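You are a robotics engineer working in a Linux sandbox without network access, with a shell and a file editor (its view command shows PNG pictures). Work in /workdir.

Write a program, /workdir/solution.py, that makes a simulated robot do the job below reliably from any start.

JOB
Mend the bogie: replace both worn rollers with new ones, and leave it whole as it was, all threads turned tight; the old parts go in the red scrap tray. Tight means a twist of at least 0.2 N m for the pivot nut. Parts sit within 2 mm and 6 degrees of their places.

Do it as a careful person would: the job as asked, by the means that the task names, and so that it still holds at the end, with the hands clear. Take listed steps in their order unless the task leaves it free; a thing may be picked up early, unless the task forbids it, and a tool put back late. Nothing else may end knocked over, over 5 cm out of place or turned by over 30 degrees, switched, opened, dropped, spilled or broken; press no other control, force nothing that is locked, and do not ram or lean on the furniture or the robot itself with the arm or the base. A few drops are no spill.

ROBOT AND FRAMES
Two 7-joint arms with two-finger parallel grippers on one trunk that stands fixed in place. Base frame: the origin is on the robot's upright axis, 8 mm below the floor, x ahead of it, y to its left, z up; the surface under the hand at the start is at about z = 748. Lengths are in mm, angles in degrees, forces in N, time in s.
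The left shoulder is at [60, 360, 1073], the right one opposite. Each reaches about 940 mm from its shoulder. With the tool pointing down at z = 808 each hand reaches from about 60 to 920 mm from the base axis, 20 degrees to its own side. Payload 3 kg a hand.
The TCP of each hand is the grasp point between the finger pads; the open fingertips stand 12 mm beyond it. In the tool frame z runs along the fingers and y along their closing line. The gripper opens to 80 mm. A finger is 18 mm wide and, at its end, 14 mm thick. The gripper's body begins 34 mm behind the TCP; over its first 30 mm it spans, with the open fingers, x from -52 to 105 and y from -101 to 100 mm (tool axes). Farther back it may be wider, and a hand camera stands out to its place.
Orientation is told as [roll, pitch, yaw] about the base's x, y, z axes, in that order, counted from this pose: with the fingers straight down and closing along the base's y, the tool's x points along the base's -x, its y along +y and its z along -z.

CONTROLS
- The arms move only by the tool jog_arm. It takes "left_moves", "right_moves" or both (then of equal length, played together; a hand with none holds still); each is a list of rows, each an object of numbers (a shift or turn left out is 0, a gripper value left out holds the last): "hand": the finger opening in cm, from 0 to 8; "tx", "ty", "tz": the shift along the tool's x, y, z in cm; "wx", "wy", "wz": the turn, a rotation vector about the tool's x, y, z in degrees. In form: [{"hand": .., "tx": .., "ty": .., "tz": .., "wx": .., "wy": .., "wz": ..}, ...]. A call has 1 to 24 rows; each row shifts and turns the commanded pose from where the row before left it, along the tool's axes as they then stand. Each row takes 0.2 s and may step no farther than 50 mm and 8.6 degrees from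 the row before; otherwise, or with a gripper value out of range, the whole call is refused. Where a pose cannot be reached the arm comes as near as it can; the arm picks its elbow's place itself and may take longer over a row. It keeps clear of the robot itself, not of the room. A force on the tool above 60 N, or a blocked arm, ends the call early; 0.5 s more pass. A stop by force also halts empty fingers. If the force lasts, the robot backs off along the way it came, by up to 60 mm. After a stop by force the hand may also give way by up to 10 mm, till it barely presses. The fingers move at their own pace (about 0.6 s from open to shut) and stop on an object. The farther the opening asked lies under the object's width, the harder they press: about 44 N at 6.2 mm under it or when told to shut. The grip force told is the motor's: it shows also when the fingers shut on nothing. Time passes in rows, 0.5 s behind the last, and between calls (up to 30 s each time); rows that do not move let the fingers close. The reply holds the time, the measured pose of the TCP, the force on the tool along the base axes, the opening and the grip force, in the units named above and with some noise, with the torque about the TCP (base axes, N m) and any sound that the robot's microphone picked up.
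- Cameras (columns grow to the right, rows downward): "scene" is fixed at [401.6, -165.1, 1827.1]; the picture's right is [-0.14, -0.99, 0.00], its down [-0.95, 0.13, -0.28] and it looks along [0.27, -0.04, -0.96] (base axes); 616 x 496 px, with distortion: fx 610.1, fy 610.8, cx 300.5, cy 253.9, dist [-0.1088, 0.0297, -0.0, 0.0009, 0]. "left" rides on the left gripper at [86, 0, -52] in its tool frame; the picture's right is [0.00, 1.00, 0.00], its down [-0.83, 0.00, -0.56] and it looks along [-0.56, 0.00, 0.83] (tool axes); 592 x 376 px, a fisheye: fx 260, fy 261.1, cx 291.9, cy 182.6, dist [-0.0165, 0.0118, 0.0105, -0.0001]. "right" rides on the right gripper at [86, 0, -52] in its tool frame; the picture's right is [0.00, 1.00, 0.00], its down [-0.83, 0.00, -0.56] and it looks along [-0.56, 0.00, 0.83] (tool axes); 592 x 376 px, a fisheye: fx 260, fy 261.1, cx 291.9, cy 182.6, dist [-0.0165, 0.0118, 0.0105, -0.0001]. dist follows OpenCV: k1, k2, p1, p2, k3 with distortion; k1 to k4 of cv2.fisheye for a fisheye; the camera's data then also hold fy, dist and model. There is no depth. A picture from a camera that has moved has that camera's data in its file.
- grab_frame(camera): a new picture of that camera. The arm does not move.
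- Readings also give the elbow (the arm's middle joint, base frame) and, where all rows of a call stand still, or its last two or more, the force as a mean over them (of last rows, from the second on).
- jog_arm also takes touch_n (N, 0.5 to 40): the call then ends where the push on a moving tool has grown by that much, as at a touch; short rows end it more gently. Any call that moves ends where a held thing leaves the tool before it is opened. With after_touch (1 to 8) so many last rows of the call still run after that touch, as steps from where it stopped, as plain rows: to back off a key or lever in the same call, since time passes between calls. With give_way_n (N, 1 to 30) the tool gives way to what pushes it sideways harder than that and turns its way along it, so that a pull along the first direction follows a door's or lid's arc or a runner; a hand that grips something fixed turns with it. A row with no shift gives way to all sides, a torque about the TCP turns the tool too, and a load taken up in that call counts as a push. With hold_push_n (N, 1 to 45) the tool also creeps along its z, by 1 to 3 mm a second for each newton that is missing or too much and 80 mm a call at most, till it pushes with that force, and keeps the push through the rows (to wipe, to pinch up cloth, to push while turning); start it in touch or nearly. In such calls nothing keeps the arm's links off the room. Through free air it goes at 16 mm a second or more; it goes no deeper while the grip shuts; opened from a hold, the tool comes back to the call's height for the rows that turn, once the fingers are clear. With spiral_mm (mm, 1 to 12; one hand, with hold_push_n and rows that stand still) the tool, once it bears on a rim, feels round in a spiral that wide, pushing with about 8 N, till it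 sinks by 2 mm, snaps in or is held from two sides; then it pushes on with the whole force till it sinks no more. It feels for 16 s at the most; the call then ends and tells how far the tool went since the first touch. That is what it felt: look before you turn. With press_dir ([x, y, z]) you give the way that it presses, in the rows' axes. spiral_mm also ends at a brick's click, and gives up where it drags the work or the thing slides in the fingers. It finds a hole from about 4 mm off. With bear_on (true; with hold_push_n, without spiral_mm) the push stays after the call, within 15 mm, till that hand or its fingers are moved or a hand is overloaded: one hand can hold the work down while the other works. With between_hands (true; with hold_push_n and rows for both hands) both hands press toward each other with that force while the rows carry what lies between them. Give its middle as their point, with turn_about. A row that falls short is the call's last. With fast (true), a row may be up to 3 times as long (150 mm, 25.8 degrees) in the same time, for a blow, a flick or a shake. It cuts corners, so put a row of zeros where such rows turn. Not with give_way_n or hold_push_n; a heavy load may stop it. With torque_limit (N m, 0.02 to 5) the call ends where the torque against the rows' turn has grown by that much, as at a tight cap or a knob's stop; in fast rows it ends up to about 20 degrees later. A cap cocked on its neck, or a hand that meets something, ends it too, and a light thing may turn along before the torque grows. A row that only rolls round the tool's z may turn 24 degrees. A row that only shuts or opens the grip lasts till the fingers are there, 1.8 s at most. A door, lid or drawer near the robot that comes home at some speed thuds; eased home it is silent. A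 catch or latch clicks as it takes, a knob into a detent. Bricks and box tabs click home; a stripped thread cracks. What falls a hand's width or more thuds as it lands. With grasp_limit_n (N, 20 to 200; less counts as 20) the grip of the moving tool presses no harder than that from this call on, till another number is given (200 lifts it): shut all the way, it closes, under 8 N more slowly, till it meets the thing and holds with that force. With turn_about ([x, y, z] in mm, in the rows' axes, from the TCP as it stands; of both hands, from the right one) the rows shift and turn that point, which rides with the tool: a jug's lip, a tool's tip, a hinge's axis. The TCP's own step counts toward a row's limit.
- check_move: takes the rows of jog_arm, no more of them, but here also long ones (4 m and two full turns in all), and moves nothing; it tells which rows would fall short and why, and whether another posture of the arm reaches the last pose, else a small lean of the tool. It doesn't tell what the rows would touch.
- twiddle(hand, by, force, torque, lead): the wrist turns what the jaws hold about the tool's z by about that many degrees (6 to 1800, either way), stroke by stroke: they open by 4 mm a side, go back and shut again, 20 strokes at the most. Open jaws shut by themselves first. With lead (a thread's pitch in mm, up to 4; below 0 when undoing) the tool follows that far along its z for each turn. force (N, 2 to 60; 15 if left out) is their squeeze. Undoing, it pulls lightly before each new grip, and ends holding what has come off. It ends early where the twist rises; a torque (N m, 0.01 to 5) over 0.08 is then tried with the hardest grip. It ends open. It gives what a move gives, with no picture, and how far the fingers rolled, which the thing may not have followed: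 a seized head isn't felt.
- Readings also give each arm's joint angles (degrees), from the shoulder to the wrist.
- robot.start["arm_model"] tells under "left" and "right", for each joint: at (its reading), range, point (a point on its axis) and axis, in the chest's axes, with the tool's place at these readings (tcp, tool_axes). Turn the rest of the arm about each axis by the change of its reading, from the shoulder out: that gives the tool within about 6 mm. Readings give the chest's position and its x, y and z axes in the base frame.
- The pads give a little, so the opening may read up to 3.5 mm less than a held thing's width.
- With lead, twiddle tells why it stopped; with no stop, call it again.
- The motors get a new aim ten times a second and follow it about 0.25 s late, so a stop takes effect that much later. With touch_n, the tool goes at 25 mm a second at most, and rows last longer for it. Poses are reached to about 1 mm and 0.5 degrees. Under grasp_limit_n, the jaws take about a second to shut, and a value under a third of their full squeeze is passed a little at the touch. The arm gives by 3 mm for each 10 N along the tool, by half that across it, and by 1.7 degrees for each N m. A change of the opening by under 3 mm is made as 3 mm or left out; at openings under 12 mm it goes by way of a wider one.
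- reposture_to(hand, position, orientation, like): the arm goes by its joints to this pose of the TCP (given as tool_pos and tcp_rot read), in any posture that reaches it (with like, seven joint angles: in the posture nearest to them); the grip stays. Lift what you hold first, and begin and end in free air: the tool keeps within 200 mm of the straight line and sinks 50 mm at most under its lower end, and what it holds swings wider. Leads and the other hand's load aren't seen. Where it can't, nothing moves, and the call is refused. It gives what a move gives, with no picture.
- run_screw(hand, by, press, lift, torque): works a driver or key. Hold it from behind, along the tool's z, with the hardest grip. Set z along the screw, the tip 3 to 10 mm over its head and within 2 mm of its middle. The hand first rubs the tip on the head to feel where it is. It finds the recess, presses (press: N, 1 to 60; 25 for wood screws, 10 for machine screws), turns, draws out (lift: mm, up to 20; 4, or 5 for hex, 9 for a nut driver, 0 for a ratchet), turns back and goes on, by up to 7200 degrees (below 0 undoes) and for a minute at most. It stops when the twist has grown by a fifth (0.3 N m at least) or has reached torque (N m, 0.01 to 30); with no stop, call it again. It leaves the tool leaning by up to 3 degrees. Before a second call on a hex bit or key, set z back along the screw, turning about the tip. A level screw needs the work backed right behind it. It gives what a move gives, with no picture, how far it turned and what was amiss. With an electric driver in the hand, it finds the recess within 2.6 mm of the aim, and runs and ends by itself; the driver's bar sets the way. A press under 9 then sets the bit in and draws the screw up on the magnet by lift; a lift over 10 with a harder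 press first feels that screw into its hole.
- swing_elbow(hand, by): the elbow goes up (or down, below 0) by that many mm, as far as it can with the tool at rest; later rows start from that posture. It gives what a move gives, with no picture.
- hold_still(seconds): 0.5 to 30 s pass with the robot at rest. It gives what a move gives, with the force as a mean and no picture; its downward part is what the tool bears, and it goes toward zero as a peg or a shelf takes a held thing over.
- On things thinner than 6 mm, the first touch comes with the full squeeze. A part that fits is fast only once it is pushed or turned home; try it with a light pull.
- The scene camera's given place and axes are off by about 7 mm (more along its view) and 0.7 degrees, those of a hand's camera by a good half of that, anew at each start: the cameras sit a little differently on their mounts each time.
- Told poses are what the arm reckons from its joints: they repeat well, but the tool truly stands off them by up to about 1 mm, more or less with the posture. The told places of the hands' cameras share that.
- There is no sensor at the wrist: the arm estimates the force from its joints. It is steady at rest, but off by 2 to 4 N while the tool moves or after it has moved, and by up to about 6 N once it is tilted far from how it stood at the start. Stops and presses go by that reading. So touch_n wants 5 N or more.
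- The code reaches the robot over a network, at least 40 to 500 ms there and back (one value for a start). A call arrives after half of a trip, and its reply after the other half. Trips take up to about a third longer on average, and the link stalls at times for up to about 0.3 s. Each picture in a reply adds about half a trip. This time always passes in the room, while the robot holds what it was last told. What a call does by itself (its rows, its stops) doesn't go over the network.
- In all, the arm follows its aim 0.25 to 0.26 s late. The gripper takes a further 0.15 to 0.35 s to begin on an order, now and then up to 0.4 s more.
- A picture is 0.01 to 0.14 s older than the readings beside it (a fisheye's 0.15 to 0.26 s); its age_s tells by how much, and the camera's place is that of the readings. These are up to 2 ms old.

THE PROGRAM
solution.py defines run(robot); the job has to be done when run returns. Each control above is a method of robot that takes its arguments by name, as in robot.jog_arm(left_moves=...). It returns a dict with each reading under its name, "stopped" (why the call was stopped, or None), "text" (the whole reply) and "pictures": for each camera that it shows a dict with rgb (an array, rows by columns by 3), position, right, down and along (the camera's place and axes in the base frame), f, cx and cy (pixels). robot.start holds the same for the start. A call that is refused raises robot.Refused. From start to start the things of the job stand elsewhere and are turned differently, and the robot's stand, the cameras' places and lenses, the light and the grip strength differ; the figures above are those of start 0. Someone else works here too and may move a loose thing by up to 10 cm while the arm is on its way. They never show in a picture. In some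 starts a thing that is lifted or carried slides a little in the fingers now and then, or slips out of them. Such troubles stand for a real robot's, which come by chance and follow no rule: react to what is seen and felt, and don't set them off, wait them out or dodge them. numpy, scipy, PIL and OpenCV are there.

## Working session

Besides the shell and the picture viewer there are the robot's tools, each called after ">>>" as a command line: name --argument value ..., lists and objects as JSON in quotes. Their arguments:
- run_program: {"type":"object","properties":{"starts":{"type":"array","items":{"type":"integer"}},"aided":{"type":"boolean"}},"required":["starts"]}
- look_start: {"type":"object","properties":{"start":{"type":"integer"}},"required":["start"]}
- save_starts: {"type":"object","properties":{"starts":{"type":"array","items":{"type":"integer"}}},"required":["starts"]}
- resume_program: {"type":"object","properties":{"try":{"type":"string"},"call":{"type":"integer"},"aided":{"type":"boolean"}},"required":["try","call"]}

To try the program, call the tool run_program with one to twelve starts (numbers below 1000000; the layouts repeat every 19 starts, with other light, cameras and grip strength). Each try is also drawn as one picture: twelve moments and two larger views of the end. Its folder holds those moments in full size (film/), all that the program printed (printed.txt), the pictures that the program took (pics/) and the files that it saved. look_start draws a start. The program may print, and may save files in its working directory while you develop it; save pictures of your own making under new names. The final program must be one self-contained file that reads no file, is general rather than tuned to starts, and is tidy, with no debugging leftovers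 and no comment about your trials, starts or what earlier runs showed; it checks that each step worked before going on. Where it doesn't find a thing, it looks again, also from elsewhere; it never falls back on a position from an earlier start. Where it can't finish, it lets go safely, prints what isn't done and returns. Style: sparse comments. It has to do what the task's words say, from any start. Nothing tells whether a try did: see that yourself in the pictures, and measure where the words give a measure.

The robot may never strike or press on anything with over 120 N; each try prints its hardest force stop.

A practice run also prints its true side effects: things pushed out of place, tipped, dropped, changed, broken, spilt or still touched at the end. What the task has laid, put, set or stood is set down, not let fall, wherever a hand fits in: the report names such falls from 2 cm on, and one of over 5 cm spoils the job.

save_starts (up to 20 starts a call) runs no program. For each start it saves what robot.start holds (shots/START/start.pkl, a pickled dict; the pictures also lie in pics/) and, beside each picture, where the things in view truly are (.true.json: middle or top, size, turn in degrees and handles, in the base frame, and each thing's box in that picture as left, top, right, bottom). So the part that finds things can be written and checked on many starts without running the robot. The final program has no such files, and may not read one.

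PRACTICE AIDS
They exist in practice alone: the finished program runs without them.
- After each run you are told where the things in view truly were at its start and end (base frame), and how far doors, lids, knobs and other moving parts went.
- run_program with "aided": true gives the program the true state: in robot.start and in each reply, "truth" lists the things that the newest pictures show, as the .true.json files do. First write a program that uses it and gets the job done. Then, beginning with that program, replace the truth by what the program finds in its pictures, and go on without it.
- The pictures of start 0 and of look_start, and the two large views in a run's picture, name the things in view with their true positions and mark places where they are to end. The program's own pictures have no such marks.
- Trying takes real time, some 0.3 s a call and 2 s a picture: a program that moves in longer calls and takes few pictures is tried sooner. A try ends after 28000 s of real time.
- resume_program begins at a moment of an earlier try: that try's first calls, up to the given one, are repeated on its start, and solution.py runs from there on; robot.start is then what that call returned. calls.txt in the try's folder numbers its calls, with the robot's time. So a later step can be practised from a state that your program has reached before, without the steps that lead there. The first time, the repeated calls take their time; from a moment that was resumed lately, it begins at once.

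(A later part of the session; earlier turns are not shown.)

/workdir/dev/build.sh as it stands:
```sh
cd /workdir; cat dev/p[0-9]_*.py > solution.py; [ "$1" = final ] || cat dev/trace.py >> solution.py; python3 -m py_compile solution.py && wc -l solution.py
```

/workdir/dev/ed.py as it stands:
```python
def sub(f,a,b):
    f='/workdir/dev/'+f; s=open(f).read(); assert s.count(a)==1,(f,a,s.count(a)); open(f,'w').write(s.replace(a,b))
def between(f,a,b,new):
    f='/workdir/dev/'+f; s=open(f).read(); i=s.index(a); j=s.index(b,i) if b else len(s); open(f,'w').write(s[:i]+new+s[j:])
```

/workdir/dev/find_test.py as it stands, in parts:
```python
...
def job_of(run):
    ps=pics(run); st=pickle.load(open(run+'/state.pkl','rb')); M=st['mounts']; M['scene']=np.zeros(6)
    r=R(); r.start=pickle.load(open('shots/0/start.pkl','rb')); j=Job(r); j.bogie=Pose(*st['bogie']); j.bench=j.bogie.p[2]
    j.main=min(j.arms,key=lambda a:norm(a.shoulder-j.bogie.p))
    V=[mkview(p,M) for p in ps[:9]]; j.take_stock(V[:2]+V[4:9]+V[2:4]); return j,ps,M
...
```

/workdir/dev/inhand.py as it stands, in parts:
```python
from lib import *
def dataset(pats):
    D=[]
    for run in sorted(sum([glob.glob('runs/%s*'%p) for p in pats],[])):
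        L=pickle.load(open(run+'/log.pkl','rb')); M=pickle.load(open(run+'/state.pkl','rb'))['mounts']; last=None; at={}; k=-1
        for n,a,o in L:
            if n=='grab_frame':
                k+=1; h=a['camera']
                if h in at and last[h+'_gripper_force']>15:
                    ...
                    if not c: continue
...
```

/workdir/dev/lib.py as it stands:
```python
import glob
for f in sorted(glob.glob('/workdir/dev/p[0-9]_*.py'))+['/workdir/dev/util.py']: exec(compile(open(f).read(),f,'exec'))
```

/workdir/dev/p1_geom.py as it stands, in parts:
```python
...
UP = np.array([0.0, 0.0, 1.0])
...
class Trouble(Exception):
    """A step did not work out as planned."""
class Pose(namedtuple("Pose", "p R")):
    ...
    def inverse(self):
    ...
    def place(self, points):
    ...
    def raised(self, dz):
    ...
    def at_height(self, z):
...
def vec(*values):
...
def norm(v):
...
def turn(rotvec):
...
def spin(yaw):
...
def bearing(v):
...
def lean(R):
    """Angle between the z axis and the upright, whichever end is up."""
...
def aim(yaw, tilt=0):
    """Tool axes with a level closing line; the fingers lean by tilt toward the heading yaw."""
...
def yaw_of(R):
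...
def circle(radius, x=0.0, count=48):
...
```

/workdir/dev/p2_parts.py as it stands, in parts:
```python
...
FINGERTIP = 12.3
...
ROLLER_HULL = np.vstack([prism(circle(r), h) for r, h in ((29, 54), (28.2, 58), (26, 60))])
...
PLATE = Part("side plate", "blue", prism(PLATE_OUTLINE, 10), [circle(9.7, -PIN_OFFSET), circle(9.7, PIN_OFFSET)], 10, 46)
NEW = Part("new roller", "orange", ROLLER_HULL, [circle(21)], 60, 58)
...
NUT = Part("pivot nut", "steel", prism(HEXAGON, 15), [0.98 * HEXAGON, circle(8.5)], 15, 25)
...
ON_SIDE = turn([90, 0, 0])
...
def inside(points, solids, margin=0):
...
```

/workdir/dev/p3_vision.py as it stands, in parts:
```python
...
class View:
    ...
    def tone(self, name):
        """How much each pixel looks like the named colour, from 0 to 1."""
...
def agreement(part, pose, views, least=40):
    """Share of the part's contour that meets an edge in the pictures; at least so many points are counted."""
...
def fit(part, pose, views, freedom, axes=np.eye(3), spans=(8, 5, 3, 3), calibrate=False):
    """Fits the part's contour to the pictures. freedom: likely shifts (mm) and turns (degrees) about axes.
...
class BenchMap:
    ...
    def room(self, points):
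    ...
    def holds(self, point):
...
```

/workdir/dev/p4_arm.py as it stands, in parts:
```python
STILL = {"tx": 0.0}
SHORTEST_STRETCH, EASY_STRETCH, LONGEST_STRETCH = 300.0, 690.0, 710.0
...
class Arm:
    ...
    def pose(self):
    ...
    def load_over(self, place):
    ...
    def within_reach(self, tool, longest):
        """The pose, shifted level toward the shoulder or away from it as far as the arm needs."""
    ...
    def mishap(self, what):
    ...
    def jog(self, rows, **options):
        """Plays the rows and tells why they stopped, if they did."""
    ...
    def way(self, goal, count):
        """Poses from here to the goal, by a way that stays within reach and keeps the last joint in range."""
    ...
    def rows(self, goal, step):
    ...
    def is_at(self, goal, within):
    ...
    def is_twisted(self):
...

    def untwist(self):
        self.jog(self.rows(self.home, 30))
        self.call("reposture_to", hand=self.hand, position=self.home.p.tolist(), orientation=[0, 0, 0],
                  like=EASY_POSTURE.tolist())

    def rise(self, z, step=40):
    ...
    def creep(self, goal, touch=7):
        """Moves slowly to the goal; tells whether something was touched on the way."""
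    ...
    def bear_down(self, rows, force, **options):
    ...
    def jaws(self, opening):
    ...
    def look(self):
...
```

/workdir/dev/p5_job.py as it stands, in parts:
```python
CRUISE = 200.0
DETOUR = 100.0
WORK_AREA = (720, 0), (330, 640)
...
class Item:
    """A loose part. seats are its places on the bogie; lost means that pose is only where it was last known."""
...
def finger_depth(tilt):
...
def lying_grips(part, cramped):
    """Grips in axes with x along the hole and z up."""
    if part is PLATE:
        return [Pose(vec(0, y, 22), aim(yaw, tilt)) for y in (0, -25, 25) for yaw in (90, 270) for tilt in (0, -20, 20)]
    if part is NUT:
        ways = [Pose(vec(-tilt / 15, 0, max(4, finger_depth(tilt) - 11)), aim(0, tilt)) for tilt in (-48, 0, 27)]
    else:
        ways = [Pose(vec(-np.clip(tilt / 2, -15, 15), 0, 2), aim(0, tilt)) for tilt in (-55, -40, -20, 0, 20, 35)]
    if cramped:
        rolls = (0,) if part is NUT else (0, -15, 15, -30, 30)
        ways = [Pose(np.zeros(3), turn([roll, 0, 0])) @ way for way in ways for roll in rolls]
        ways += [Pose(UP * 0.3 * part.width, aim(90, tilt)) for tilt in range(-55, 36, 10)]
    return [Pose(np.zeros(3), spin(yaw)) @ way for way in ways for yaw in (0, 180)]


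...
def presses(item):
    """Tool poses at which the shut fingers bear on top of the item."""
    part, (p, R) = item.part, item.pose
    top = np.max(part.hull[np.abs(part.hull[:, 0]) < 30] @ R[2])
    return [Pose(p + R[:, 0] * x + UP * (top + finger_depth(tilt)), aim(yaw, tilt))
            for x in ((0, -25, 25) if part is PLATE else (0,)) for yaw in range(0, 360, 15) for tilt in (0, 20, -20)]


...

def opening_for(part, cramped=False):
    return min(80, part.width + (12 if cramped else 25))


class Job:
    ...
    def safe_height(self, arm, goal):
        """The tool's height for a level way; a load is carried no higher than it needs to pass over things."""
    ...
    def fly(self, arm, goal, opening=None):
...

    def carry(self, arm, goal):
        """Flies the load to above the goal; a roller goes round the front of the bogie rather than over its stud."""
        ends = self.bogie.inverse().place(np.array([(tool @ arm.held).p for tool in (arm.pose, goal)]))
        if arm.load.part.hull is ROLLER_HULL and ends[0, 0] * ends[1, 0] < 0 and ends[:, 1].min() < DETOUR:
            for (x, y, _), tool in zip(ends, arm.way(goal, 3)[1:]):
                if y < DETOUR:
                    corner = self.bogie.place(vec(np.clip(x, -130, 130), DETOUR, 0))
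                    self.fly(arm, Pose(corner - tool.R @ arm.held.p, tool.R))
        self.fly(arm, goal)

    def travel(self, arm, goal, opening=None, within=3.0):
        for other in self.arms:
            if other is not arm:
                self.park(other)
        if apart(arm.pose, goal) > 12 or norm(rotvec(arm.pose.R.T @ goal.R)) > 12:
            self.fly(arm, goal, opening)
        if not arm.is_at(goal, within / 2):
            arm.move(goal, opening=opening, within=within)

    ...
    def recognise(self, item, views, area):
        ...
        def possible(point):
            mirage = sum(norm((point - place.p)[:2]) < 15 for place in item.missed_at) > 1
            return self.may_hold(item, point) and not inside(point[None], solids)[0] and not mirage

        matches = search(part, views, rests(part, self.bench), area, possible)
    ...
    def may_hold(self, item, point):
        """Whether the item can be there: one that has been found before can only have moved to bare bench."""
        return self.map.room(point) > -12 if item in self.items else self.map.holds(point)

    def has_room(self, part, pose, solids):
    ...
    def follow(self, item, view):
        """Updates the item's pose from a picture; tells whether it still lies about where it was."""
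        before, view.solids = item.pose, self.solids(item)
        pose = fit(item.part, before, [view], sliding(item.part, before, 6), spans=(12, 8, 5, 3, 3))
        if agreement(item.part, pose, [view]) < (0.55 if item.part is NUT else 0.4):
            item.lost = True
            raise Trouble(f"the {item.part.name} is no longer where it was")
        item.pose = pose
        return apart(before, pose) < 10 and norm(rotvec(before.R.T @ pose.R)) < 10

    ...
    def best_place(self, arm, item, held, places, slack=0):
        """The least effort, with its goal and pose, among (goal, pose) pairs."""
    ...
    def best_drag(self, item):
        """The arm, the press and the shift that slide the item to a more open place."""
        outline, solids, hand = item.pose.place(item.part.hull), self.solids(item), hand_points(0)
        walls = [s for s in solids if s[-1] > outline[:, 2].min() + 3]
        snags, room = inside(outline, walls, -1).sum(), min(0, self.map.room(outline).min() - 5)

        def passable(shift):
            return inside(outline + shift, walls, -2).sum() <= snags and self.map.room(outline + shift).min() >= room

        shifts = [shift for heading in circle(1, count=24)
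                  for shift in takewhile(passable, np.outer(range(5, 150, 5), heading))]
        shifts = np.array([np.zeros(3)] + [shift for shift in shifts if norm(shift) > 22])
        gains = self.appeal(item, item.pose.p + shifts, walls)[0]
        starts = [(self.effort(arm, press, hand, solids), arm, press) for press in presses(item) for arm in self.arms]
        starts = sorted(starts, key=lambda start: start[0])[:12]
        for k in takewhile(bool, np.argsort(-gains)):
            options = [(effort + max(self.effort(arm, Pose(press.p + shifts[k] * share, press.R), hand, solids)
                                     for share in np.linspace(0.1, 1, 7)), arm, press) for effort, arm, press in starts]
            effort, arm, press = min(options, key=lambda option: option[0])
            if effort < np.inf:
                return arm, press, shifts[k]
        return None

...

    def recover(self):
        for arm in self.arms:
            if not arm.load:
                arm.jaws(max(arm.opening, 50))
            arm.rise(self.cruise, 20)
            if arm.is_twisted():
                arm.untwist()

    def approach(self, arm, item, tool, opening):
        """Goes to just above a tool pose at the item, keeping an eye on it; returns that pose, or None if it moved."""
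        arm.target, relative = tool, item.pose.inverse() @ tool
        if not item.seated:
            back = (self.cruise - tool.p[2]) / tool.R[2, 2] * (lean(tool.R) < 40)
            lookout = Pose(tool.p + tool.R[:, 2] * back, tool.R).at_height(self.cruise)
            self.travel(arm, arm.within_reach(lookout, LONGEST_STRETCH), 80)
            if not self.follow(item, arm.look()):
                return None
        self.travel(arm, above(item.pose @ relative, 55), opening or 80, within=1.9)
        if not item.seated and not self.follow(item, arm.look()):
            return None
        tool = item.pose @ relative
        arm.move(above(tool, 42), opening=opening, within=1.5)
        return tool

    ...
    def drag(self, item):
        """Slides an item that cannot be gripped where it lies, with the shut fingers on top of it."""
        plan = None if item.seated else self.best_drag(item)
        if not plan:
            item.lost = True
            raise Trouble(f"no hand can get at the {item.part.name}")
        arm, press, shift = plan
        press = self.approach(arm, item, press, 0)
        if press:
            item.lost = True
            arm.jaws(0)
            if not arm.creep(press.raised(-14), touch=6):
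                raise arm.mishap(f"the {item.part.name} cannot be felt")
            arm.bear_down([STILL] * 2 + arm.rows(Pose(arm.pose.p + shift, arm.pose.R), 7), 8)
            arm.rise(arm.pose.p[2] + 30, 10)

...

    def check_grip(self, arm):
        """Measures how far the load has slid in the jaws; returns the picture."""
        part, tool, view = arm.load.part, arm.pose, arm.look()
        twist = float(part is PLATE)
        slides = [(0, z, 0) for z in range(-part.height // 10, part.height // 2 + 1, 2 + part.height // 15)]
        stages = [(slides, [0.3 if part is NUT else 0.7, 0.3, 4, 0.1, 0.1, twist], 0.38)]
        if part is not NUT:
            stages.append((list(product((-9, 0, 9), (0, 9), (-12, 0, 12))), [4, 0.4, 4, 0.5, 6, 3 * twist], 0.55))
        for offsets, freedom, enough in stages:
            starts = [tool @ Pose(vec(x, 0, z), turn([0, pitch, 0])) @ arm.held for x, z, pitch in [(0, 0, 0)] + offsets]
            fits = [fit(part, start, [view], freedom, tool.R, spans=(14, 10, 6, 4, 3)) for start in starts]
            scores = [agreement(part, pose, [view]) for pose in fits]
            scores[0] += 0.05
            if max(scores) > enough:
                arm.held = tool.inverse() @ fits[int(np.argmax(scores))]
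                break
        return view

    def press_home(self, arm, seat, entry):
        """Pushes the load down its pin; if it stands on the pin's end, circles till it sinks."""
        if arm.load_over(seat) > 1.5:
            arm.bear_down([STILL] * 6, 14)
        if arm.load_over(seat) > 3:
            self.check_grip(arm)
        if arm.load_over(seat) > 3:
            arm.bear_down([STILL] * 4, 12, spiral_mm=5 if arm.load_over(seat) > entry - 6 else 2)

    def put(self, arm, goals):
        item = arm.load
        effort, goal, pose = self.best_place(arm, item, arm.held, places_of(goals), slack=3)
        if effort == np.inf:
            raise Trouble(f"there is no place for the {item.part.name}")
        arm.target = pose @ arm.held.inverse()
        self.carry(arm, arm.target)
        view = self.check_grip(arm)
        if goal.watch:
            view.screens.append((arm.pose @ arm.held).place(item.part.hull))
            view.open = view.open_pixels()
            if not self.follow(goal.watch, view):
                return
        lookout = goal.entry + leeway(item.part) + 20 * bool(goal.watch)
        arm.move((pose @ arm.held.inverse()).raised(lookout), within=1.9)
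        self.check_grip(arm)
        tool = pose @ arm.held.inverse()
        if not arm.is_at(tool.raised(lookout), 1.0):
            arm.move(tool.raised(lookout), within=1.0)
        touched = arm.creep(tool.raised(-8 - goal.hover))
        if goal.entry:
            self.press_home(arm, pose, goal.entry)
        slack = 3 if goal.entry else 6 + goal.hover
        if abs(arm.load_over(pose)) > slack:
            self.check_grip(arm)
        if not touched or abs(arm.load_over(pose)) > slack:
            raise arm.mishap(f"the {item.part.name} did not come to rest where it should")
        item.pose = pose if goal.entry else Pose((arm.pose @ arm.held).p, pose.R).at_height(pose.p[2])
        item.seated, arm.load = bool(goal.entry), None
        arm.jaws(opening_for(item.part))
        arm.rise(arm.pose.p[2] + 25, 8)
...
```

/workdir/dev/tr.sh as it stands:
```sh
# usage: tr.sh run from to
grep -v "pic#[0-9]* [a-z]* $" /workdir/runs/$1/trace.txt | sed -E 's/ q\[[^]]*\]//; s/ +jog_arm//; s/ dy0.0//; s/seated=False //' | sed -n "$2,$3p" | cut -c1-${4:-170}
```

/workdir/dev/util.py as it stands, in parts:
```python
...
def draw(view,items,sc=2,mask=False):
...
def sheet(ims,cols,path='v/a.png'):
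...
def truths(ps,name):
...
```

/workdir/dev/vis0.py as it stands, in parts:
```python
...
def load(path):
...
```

```bash
cd /workdir; python3 - <<'E'
import sys; sys.path.insert(0,'dev')
from ed import *
between('p5_job.py','    def check_grip(self, arm):','    def put(self, arm, goals):','''    def check_grip(self, arm):
        """Measures how far the load has slid in the jaws and, if that does not fit, tipped; returns the picture."""
        part, held, tool, view = arm.load.part, arm.held, arm.pose, arm.look()
        twist, best = float(part is PLATE), 0.38
        slides = [(0, z, 0) for z in range(-part.height // 10, part.height // 2 + 1, 2 + part.height // 15)]
        tips = product((-9, 0, 9), (0, 9), range(-24, 25, 12))
        for offsets, freedom, doubt in ((slides, [0.3 if part is NUT else 0.7, 0.3, 4, 0.1, 0.1, twist], 0),
                                        (tips, [4, 0.4, 4, 0.5, 6, 3 * twist], 0.17)):
            starts = [tool @ Pose(vec(x, 0, z), turn([0, pitch, 0])) @ held for x, z, pitch in [(0, 0, 0), *offsets]]
            fits = [fit(part, start, [view], freedom, tool.R, spans=(14, 10, 6, 4, 3)) for start in starts]
            scores = [agreement(part, pose, [view]) - doubt for pose in fits]
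            scores[0] += 0.05
            if max(scores) > best:
                best, arm.held = max(scores), tool.inverse() @ fits[int(np.argmax(scores))]
            if best > 0.65 or part is NUT:
                break
        return view

    def press_home(self, arm, seat, entry):
        """Pushes the load down its pin while it sinks; if it stands on the pin's end, circles to find the way in."""
        before = np.inf
        while 1.5 < arm.load_over(seat) < before - 3:
            before = arm.load_over(seat)
            arm.bear_down([STILL] * 6, 14)
        if arm.load_over(seat) > 3:
            self.check_grip(arm)
        if arm.load_over(seat) > seat_tolerance(entry):
            arm.bear_down([STILL] * 4, 12, spiral_mm=5 if arm.load_over(seat) > entry - 6 else 2)

''')
sub('p5_job.py','slack = 3 if goal.entry else 6 + goal.hover','slack = seat_tolerance(goal.entry) if goal.entry else 6 + goal.hover')
sub('p5_job.py','def opening_for(part, cramped=False):','''def seat_tolerance(entry):
    """How close to its seat a part must be to be let go; a long pin guides it the rest of the way."""
    return max(3, entry / 8)


def opening_for(part, cramped=False):''')
sub('p5_job.py','''        ways = [Pose(vec(-np.clip(tilt / 2, -15, 15), 0, 2), aim(0, tilt)) for tilt in (-55, -40, -20, 0, 20, 35)]
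''','''        ways = [Pose(vec(x, 0, 2 + 0.4 * abs(x)), aim(0, tilt))
                for x, tilt in ((8, -55), (8, -40), (5, -20), (0, 0), (-5, 20), (-8, 35))]
''')
E
cat > dev/t.py <<'E'
import sys; sys.path.insert(0,'dev')
from inhand import *
class A: pass
D=dataset(sys.argv[1:]); rng=np.random.default_rng(0); E={}
for name,part,v,tl,true in D:
    if part is NUT: continue
    ag=agreement(part,fit(part,true,[v],[1,1,3,.1,.1,1]),[v])
    if ag>0.66 and rng.random()>0.15: continue
    out=[]
    for pitch in (0,20,-25):
        a=A(); a.load=Item(part,true); a.pose=tl; a.look=lambda:v; a.held=Pose(rng.normal(0,0.6,3)*[1,0,1],turn([0,pitch,0]))@tl.inverse()@true
        t=time.time(); Job.check_grip(None,a); p=tl@a.held
        out.append('%.1f/%.0f %.1fs'%(norm(p.p-true.p),np.degrees(np.arccos(min(1,abs(p.R[:,2]@true.R[:,2])))),time.time()-t))
    print(name,part.name[:4],'%.2f'%ag,' | '.join(out),flush=True)
E
(python3 dev/t.py 018_start2 018_start30 > /tmp/a.txt &  python3 dev/t.py 021_start14 023_start16 023_start29 020_start11 > /tmp/b.txt; wait); cat /tmp/a.txt /tmp/b.txt
```

```text
018_start22#18 worn 0.97 2.4/0 0.0s | 2.4/0 0.2s | 2.1/2 0.2s
018_start22#21 worn 0.89 1.8/0 0.0s | 2.1/1 0.2s | 1.5/2 0.2s
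018_start23#17 worn 0.87 0.7/0 0.0s | 0.7/0 0.2s | 0.3/3 0.2s
018_start24#18 worn 1.00 1.1/0 0.0s | 1.1/0 0.2s | 0.7/3 0.3s
018_start24#21 worn 0.88 1.4/0 0.1s | 1.7/0 0.5s | 1.8/4 0.3s
018_start24#26 new  0.94 1.1/0 0.1s | 1.2/0 0.3s | 1.2/0 0.3s
018_start24#32 side 0.43 0.3/0 0.4s | 1.8/20 0.3s | 11.7/16 0.4s
018_start24#33 side 0.43 0.9/0 0.4s | 2.5/20 0.3s | 14.1/25 0.4s
018_start26#15 side 0.91 0.7/0 0.1s | 0.5/1 0.4s | 0.5/1 0.4s
018_start26#18 worn 1.00 1.5/0 0.1s | 1.0/2 0.3s | 0.5/6 0.3s
018_start27#20 worn 0.96 2.5/0 0.1s | 2.3/1 0.3s | 2.1/5 0.3s
018_start27#50 side 0.46 2.5/0 0.4s | 11.7/20 0.5s | 10.8/25 0.4s
018_start27#51 side 0.49 2.6/0 0.4s | 11.8/20 0.4s | 14.0/25 0.4s
018_start28#26 new  0.66 0.9/0 0.1s | 3.1/9 0.3s | 1.0/1 0.4s
018_start28#27 new  0.65 0.5/0 0.1s | 0.6/1 0.3s | 0.7/1 0.3s
018_start28#32 side 0.50 1.1/0 0.4s | 13.9/20 0.3s | 12.5/25 0.5s
018_start28#33 side 0.50 1.1/0 0.6s | 2.0/20 0.4s | 13.3/25 0.4s
018_start29#18 worn 0.79 1.1/0 0.1s | 1.5/1 0.3s | 2.1/3 0.3s
018_start29#27 new  0.83 1.0/0 0.1s | 1.0/0 0.3s | 0.9/1 0.4s
018_start29#32 side 0.61 1.2/0 0.4s | 1.4/0 0.3s | 10.6/16 0.4s
018_start29#33 side 0.62 1.0/0 0.1s | 1.4/0 0.3s | 12.7/25 0.4s
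018_start30#21 worn 0.96 2.2/0 0.1s | 2.3/0 0.3s | 2.2/1 0.3s
018_start30#37 side 0.42 1.2/0 0.4s | 13.4/20 0.3s | 11.4/13 0.3s
018_start30#38 side 0.37 1.7/0 0.4s | 13.5/20 0.3s | 11.2/13 0.3s
020_start11#17 worn 0.88 0.4/0 0.0s | 0.7/1 0.2s | 1.2/4 0.2s
020_start11#20 worn 0.97 0.5/0 0.0s | 0.7/0 0.2s | 1.3/3 0.2s
021_start14#63 new  0.95 2.1/0 0.0s | 1.9/1 0.2s | 1.3/5 0.3s
021_start14#75 side 0.48 0.2/0 0.3s | 11.3/20 0.3s | 7.3/10 0.3s
021_start14#76 side 0.46 0.7/0 0.3s | 10.8/20 0.3s | 7.4/9 0.3s
023_start16#15 side 0.83 1.1/0 0.0s | 0.4/1 0.6s | 1.0/0 0.3s
023_start16#60 side 0.50 0.7/0 0.3s | 13.9/20 0.3s | 8.4/10 0.4s
023_start16#61 side 0.53 1.3/0 0.5s | 13.5/20 0.6s | 13.8/20 0.4s
023_start29#61 new  0.78 2.6/0 0.1s | 1.7/2 0.3s | 2.6/8 0.4s
023_start29#67 side 0.52 1.0/0 0.4s | 13.6/20 0.3s | 11.1/14 0.5s
023_start29#68 side 0.52 0.7/0 0.5s | 14.6/20 0.4s | 10.4/15 0.5s
```

```bash
cd /workdir; cat > dev/t.py <<'E'
import sys; sys.path.insert(0,'dev')
from inhand import *
ims=[]
for name,part,v,tl,true in dataset(['018_start30','018_start27']):
    if name in('018_start30#38','018_start27#50'):
        ims+= [draw(v,[(part,true)],1),cv2.cvtColor((v.tone('blue')*255).astype(np.uint8),cv2.COLOR_GRAY2BGR)]
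sheet(ims,2)
E
python3 dev/t.py
```

```text
(no output)
```

View /workdir/v/a.png

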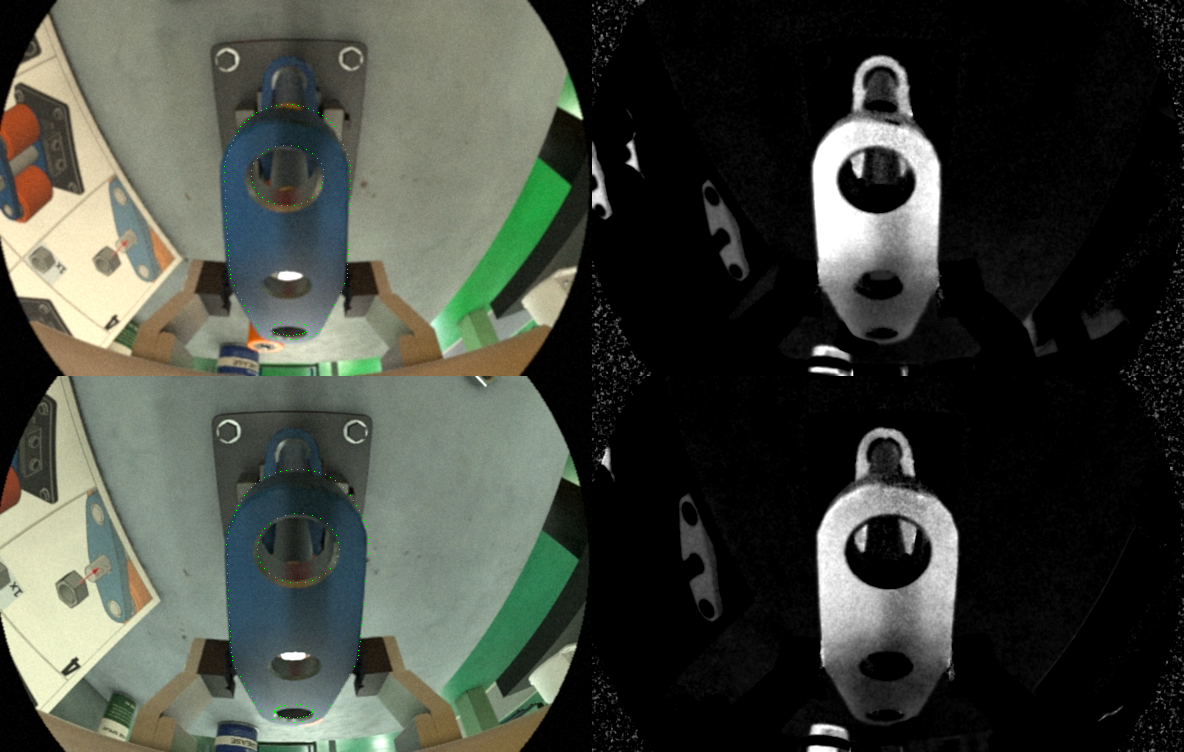

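```bash
cd /workdir; for r in 020_start1 021_start27; do grep -B2 -A26 ">> drag" runs/$r/trace.txt | grep -v "pic#[0-9]* [a-z]* $" | sed -E 's/ q\[[^]]*\]//; s/ +jog_arm//; s/ dy0.0//' | cut -c1-170 | grep "recognise\|best_drag\|hold_push\|touch"; done
```

```text
-- best_drag right [680.4 -35.2 761.5] yaw 0 tilt 0 by [-78 -45 0]
195 t464 r [679.0 -34.5 759.9] [-0.1 0.1 0.2] w0.0 F[-0 -1 -0] {'touch_n': 6} STOP r 14: touch
196 t468 r [603.9 -78.2 759.8] [0.1 -0.2 0.1] w0.0 F[1 3 6] {'hold_push_n': 8} 
-- recognise side plate True seated=False [603.9 -53.9 744.2] y89.5 l0.0 ag0.81 co0.88 ERR [-0.1 -0.9 1.2] dy0.5 tilt180
-- best_drag right [662.6 -137.0 772.4] yaw 15 tilt 0 by [-38 140 0]
244 t586 r [663.7 -137.6 772.1] [-0.3 0.0 14.6] w0.0 F[2 -0 -0] {'touch_n': 6} STOP r 14: touch
245 t592 r [628.1 3.4 772.3] [0.0 -0.3 14.6] w0.0 F[1 -3 8] {'hold_push_n': 8} 
-- recognise side plate True seated=False [624.6 29.8 755.1] y96.5 l0.0 ag0.90 co0.91 ERR [1.6 0.8 1.1] dy-0.5 tilt180
```

```bash
cd /workdir; python3 - <<'E'
import sys; sys.path.insert(0,'dev')
from ed import *
f='p5_job.py'
sub(f,'''    return [Pose(p + R[:, 0] * x + UP * (top + finger_depth(tilt)), aim(yaw, tilt))
            for x in ((0, -25, 25) if part is PLATE else (0,)) for yaw in range(0, 360, 15) for tilt in (0, 20, -20)]
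''','''    tips = [Pose(np.zeros(3), aim(yaw, tilt)) @ Pose(vec(-7 * np.sign(tilt), 0, -FINGERTIP), np.eye(3))
            for yaw in range(0, 360, 15) for tilt in (0, 20, -20, 30, -30, 40, -40)]
    return [Pose(p + R[:, 0] * x + UP * top + tip.p, tip.R) for x in ((0, -25, 25) if part is PLATE else (0,)) for tip in tips]
''')
sub(f,'''            mirage = sum(norm((point - place.p)[:2]) < 15 for place in item.missed_at) > 1
            return self.may_hold(item, point) and not inside(point[None], solids)[0] and not mirage
''','''            return self.may_hold(item, point) and not inside(point[None], solids)[0]
''')
sub(f,'''        return self.map.room(point) > -12 if item in self.items else self.map.holds(point)
''','''        if sum(norm((point - place.p)[:2]) < 15 for place in item.missed_at) > 1:
            return False
        return self.map.room(point) > -12 if item in self.items else self.map.holds(point)
''')
sub(f,'''            item.lost = True
            raise Trouble(f"no hand can get at''','''            item.lost = True
            item.missed_at.append(item.pose)
            raise Trouble(f"no hand can get at''')
between(f,'    def recover(self):','    def approach(','''    def recover(self):
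        """Opens empty hands and lifts both clear, even if a load is lost on the way."""
        for arm in self.arms:
            for _ in range(3):
                with suppress(Trouble):
                    if not arm.load:
                        arm.jaws(max(arm.opening, 50))
                    arm.rise(self.safe_height(arm, arm.pose), 20)
                    if arm.is_twisted():
                        arm.untwist()
                    break

''')
sub(f,'''        shifts = [shift for heading in circle(1, count=24)
                  for shift in takewhile(passable, np.outer(range(5, 150, 5), heading))]
''','''        rolls = item.part.hull is ROLLER_HULL and lean(item.pose.R) > 45
        headings = [heading for heading in circle(1, count=24) if not rolls or abs(heading @ item.pose.R[:, 2]) > 0.98]
        shifts = [shift for heading in headings for shift in takewhile(passable, np.outer(range(5, 150, 5), heading))]
''')
sub(f,"arm.rows(Pose(arm.pose.p + shift, arm.pose.R), 7), 8)","arm.rows(Pose(arm.pose.p + shift, arm.pose.R), 7), 6 + item.part.height / 5)")
sub(f,'''        view = self.check_grip(arm)
        if goal.watch:''','''        view = self.check_grip(arm)
        if self.best_place(arm, item, arm.held, [(goal, pose)], slack=6)[0] == np.inf:
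            return
        if goal.watch:''')
sub('p4_arm.py','''    def untwist(self):
        self.jog(self.rows(self.home, 30))''','''    def untwist(self):
        self.jog(self.rows(self.pose.at_height(self.home.p[2] - 100), 30))
        self.jog(self.rows(self.home, 30))''')
E
cat > dev/t.py <<'E'
import sys; sys.path.insert(0,'dev')
from find_test import *
j,ps,M=job_of('runs/023_start28')
T=truths(ps,'new roller'); print([(t['centre'],t['yaw'],t['tilt']) for t in T])
j.plate.pose=Pose(vec(616,-246,736),spin(30)); j.nut.pose=Pose(vec(529,-162,738),spin(0))
j.worn[0].pose=Pose(vec(791,-275,765),spin(0)); j.worn[1].pose=Pose(vec(767,-380,765),spin(0))
it=max(j.new,key=lambda i:i.pose.p[0]); it.pose=Pose(vec(865,-32,760),spin(-167)@ON_SIDE)
for t in (0,20,-20,40):
    R=aim(0,t); print(t,[ (R@vec(x,0,FINGERTIP)).round(1) for x in (-7,7)])
t=time.time(); r=j.best_drag(it); print(time.time()-t, r and (r[0].hand,r[1].p,yaw_of(r[1].R),lean(r[1].R),r[2]))
E
python3 dev/t.py; grep -n "recognise new roller True" runs/023_start28/trace.txt | head -4;  sed -n 240,250p runs/023_start28/trace.txt | cut -c1-120
```

```text
[([853.0, 126.0, 761.0], 106.0, 0), ([668.0, -16.0, 761.0], -92.0, 0), ([865.0, -32.0, 760.0], -167.0, 90)]
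0 [array([  7. ,   0. , -12.3]), array([ -7. ,   0. , -12.3])]
20 [array([10.8,  0. , -9.2]), array([ -2.4,   0. , -14. ])]
-20 [array([  2.4,   0. , -14. ]), array([-10.8,   0. ,  -9.2])]
40 [array([13.3,  0. , -4.9]), array([  2.5,   0. , -13.9])]
0.03460812568664551 ('right', array([862.54, -32.66, 802.92]), -165.0, 39.99999999999999, array([-27.18, 101.42,   0.  ]))
33:-- recognise new roller True seated=False [853.0 126.5 760.7] y0.0 l0.0 ag0.73 co0.82 ERR [-0.0 0.5 -0.3] dy0.0 tilt0
34:-- recognise new roller True seated=False [667.3 -15.1 760.7] y0.0 l0.0 ag0.77 co0.77 ERR [-0.7 0.9 -0.3] dy0.0 tilt0
244:-- recognise new roller True seated=False [865.3 -31.9 759.7] y14.0 l90.0 ag0.75 co0.82 ERR [0.3 0.1 -0.3] dy0.0 tilt90
254:-- recognise new roller True seated=False [865.2 -31.6 759.7] y-166.0 l90.0 ag0.64 co0.86 ERR [0.2 0.4 -0.3] dy0.0 tilt90
172   jog_arm t432 l [795.6 106.4 939.9] [0.2 -10.3 63.5] w79.9 F[2 -0 1] q[25 52 -7 60 -5 68 86]  
173   pic#39 left 
-- sits_at new roller False [775.6 -153.5 795.7] y90.4 l0.0 ag0.08 co0.10 ERR [-89.4 -121.5 35.7] dy0.0 tilt90
-- sits_at new roller False [774.9 -57.9 803.3] y90.3 l0.0 ag0.08 co-0.02 ERR [-90.1 -25.9 43.3] dy0.0 tilt90
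-- recognise new roller True seated=False [865.3 -31.9 759.7] y14.0 l90.0 ag0.75 co0.82 ERR [0.3 0.1 -0.3] dy0.0 tilt90
174   jog_arm t440 l [776.7 55.3 940.6] [0.1 -10.1 -87.1] w79.9 F[0 0 0] q[3 52 29 65 -15 63 -59]  
175   jog_arm t442 l [773.9 48.2 941.1] [0.1 -10.1 -106.0] w79.9 F[1 0 -1] q[4 56 32 59 -17 69 -78]  
176   pic#40 left 
177   jog_arm t445 l [797.6 1.8 941.1] [0.2 -19.8 -25.7] w79.9 F[1 -1 1] q[18 49 12 70 -13 42 6]  
178   pic#41 left 
179   jog_arm t449 l [746.0 -9.2 940.2] [-0.2 -9.8 53.8] w79.9 F[3 1 2] q[34 52 -7 60 -5 68 86]  
```

```bash
cd /workdir; python3 - <<'E'
import sys; sys.path.insert(0,'dev')
from ed import *
f='p5_job.py'
sub('p4_arm.py','''        self.jog(self.rows(self.pose.at_height(self.home.p[2] - 100), 30))
''','')
sub(f,'''                    if arm.is_twisted():
                        arm.untwist()
''','''                    if arm.is_twisted():
                        arm.rise(self.cruise)
                        arm.untwist()
''')
sub(f,'''        headings = [heading for heading in circle(1, count=24) if not rolls or abs(heading @ item.pose.R[:, 2]) > 0.98]
''','''        headings = circle(1, count=2 if rolls else 24) @ spin(bearing(item.pose.R[:, 2])).T
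''')
E
python3 dev/t.py | tail -1; sh dev/build.sh; python3 dev/mkresume.py 023_start28 173 3 3
```

```text
0.05393242835998535 ('right', array([862.54, -32.66, 802.92]), -165.0, 39.99999999999999, array([-22.5 ,  97.44,   0.  ]))
1529 solution.py
```

>>> resume_program --try "023_start28" --call 173 --aided true

```text
start 28: the program ran to its end; ended at 626 s after 118 calls; force stops 0; side effects: none; picture: runs/025_start28/film.png
truly, at the start (base frame, mm): side plate middle [776.0, -106.0, 835.0], turned -90.0 degrees; new roller middle [853.0, 126.0, 761.0], turned 106.0 degrees; new roller middle [668.0, -16.0, 761.0], turned -92.0 degrees; pivot nut middle [776.0, -106.0, 851.0], turned -169.0 degrees; worn roller middle [775.0, -58.0, 799.0], turned -90.0 degrees; worn roller middle [776.0, -154.0, 799.0], turned -90.0 degrees; red scrap tray top [791.0, -326.0, 735.0], turned -90.0 degrees
truly, at the end (base frame, mm): side plate middle [776.0, -107.0, 835.0], turned -90.0 degrees; new roller middle [776.0, -58.0, 799.0], turned 164.0 degrees; new roller middle [776.0, -154.0, 799.0], turned 166.0 degrees; pivot nut middle [529.0, -162.0, 738.0], turned 92.0 degrees; worn roller middle [791.0, -275.0, 765.0], turned -120.0 degrees; worn roller middle [767.0, -380.0, 765.0], turned 0.0 degrees; red scrap tray top [791.0, -326.0, 735.0], turned -90.0 degrees
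t576 TROUBLE follow the side plate is no longer where it was
The bogie is mended.
```

```bash
cd /workdir; grep -v "pic#[0-9]* [a-z]* $" runs/025_start28/trace.txt | sed -E 's/ q\[[^]]*\]//; s/ +jog_arm//; s/ dy0.0//' | cut -c1-180 | grep "recognise\|best_\|hold_push\|touch\|check_grip\|>>\|TROUBLE\|follow side"
```

```text
>> recover 
>> transfer new roller
>> find new roller
-- recognise new roller True seated=False [865.7 -31.0 759.7] y-165.9 l90.0 ag0.59 co0.86 ERR [0.7 1.0 -0.3] tilt90
>> pick new roller
-- best_grip None
>> drag new roller
-- best_drag right [863.3 -31.6 802.6] yaw -165 tilt 40 by [-24 97 0]
19 t471 r [861.9 -33.6 822.7] [-0.3 40.0 -166.3] w0.0 F[3 0 1] {'touch_n': 6} STOP r 8: touch
20 t475 r [836.5 64.0 775.1] [-0.1 40.1 -165.9] w0.0 F[2 -2 0] {'hold_push_n': 18.0} 
>> find new roller
-- recognise new roller True seated=False [850.4 14.6 760.7] y-0.0 l0.0 ag0.97 co0.76 ERR [-0.6 1.6 -0.3] tilt0
>> pick new roller
-- best_grip left [850.4 14.6 783.7] yaw -60 tilt 36
36 t506 l [850.3 14.1 783.2] [-0.1 -36.0 -60.1] w70.0 F[2 -2 0] {'touch_n': 7} 
>> put 
-- check_grip held [13.3 -0.4 16.3] [-73.7 -127.3 24.0] | [773.7 -56.7 895.4] y0.0 l0.2 ag0.91 co0.80 ERR [-0.3 2.3 1.4] tilt0
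-- check_grip held [13.1 -0.4 16.3] [-73.7 -127.3 24.0] | [775.4 -57.7 893.4] y0.6 l0.3 ag0.91 co0.82 ERR [-0.6 2.3 2.4] tilt0
46 t520 l [775.9 -57.5 853.5] [-0.3 -36.1 -59.4] w57.8 F[2 0 -2] {'touch_n': 7} STOP r 17: touch
47 t521 l [775.9 -57.5 838.1] [-0.3 -36.1 -59.5] w57.8 F[-4 5 2] {'hold_push_n': 14} 
48 t523 l [775.9 -57.3 821.3] [-0.2 -36.1 -59.5] w57.8 F[-4 5 2] {'hold_push_n': 14} 
49 t525 l [775.9 -57.4 821.2] [0.1 -36.4 -59.6] w57.8 F[-8 6 10] {'hold_push_n': 14} 
>> transfer new roller
>> pick new roller
-- best_grip right [668.0 -16.0 779.0] yaw 28 tilt 0
62 t545 r [668.7 -15.0 778.4] [0.0 0.0 28.0] w79.9 F[1 1 -0] {'touch_n': 7} 
>> put 
-- check_grip held [0.7 0.3 16.8] [155.8 -90.0 0.1] | [775.6 -153.2 894.4] y165.1 l0.1 ag0.93 co0.55 ERR [-0.4 0.8 1.4] tilt0
-- check_grip held [0.7 0.3 16.9] [155.8 -90.0 0.0] | [776.6 -153.2 893.7] y165.1 l0.1 ag0.93 co0.56 ERR [0.6 0.8 0.7] tilt0
74 t564 r [775.5 -154.4 817.3] [-0.1 -0.1 -74.4] w57.4 F[1 -1 -1] {'touch_n': 7} 
75 t565 r [775.9 -154.5 816.4] [-0.1 -0.1 -74.4] w57.4 F[1 -1 0] {'touch_n': 7} STOP r 3: touch
>> transfer side plate
>> pick side plate
-- best_grip right [616.0 -246.0 744.5] yaw 30 tilt 0
-- follow side plate True [616.9 -245.6 736.0] y-149.5 l0.0 ag1.00 co0.74 ERR [0.9 0.4 0.0] dy0.5 tilt0
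!! TROUBLE in follow : the side plate is no longer where it was
>> recover 
>> find side plate
-- recognise side plate True seated=False [577.6 -206.7 735.7] y29.2 l0.0 ag0.91 co0.78 ERR [-0.4 0.3 -0.3] dy0.2 tilt0
>> pick side plate
-- best_grip right [599.4 -194.5 744.2] yaw 29 tilt 0
-- follow side plate True [578.1 -206.7 735.7] y29.2 l0.0 ag1.00 co0.74 ERR [0.1 0.3 -0.3] dy0.2 tilt0
-- follow side plate True [577.4 -206.4 735.7] y29.4 l0.0 ag0.87 co0.79 ERR [-0.6 0.6 -0.3] dy0.4 tilt0
99 t602 r [599.4 -194.4 744.0] [0.1 0.3 29.2] w57.4 F[1 -1 0] {'touch_n': 7} 
-- follow side plate True [577.1 -206.5 735.7] y29.5 l0.0 ag0.75 co0.79 ERR [-0.9 0.5 -0.3] dy0.5 tilt0
>> put 
-- check_grip held [24.8 -0.1 12.5] [1.7 179.8 0.2] | [775.4 -105.7 870.3] y91.5 l0.1 ag0.59 co0.71 ERR [-0.6 0.3 -2.7] dy0.5 tilt5
-- check_grip held [24.5 -0.1 13.4] [-0.1 179.8 0.2] | [775.2 -105.2 873.9] y89.3 l0.1 ag0.56 co0.71 ERR [0.2 0.8 -3.1] dy-0.7 tilt5
110 t617 r [775.1 -80.5 843.0] [0.0 0.4 90.3] w41.0 F[0 2 -2] {'touch_n': 7} STOP r 13: touch
-- check_grip held [25.9 -0.1 8.6] [0.7 179.8 0.2] | [775.4 -106.5 834.6] y90.7 l0.2 ag0.59 co0.71 ERR [-0.6 0.5 -0.4] dy0.7 tilt0
>> withdraw 
```

```bash
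cd /workdir; python3 - <<'E'
import sys; sys.path.insert(0,'dev')
from ed import *
f='p5_job.py'
between(f,'    def carry(self, arm, goal):','    def travel(','''    def carry(self, arm, goal):
        """Flies the load to above the goal. A roller comes to its pin from the side and goes round the bogie's front."""
        ends = self.bogie.inverse().place(np.array([(tool @ arm.held).p for tool in (arm.pose, goal)]))
        crossing = ends[0, 0] * ends[1, 0] < 0
        leaving, arriving = ([vec(np.sign(x) * DETOUR[0], 0, 0)] * int(np.hypot(x, y) < 60)
                             + [vec(np.sign(x) * DETOUR[0], DETOUR[1], 0)] * int(crossing and y < DETOUR[1])
                             for x, y, _ in ends)
        corners = leaving + arriving[::-1] if arm.load.part.hull is ROLLER_HULL else []
        for corner, tool in zip(corners, arm.way(goal, len(corners) + 1)[1:]):
            tool = Pose(self.bogie.place(corner) - tool.R @ arm.held.p, tool.R).raised(NEW.height)
            self.fly(arm, arm.within_reach(tool, EASY_STRETCH + 10))
        self.fly(arm, goal)

''')
sub(f,'DETOUR = 100.0','DETOUR = 120, 105')
sub(f,'''            if not arm.creep(press.raised(-14), touch=6):
                raise arm.mishap(f"the {item.part.name} cannot be felt")
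            arm.bear_down([STILL] * 2 + arm.rows(Pose(arm.pose.p + shift, arm.pose.R), 7), 6 + item.part.height / 5)
''','''            force = 6 + item.part.height / 5
            arm.creep(press, touch=6)
            arm.bear_down([STILL] * 8, force)
            if not arm.is_at(press, 12):
                raise arm.mishap(f"the {item.part.name} cannot be felt")
            arm.bear_down(arm.rows(Pose(arm.pose.p + shift, arm.pose.R), 7), force)
''')
E
sh dev/build.sh; python3 dev/mkresume.py 023_start28 173 3 3
```

```text
1535 solution.py
```

>>> resume_program --try "023_start28" --call 173 --aided true

```text
start 28: the program ran to its end; ended at 641 s after 107 calls; force stops 0; side effects: none; picture: runs/026_start28/film.png
truly, at the start (base frame, mm): side plate middle [776.0, -106.0, 835.0], turned -90.0 degrees; new roller middle [853.0, 126.0, 761.0], turned 106.0 degrees; new roller middle [668.0, -16.0, 761.0], turned -92.0 degrees; pivot nut middle [776.0, -106.0, 851.0], turned -169.0 degrees; worn roller middle [775.0, -58.0, 799.0], turned -90.0 degrees; worn roller middle [776.0, -154.0, 799.0], turned -90.0 degrees; red scrap tray top [791.0, -326.0, 735.0], turned -90.0 degrees
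truly, at the end (base frame, mm): side plate middle [616.0, -246.0, 736.0], turned -150.0 degrees; new roller middle [865.0, -32.0, 760.0], turned -167.0 degrees; new roller middle [668.0, -16.0, 761.0], turned -92.0 degrees; pivot nut middle [529.0, -162.0, 738.0], turned 92.0 degrees; worn roller middle [791.0, -275.0, 765.0], turned -120.0 degrees; worn roller middle [767.0, -380.0, 765.0], turned 0.0 degrees; red scrap tray top [791.0, -326.0, 735.0], turned -90.0 degrees
t474 TROUBLE drag the new roller cannot be felt
t512 TROUBLE drag the new roller cannot be felt
t551 TROUBLE drag the new roller cannot be felt
t589 TROUBLE drag the new roller cannot be felt
t627 TROUBLE drag the new roller cannot be felt
t633 TROUBLE transfer the new roller could not be brought to its place (the new roller cannot be felt)
Stopped because the new roller could not be brought to its place (the new roller cannot be felt). Not done: fit the new rollers and the side plate.
```

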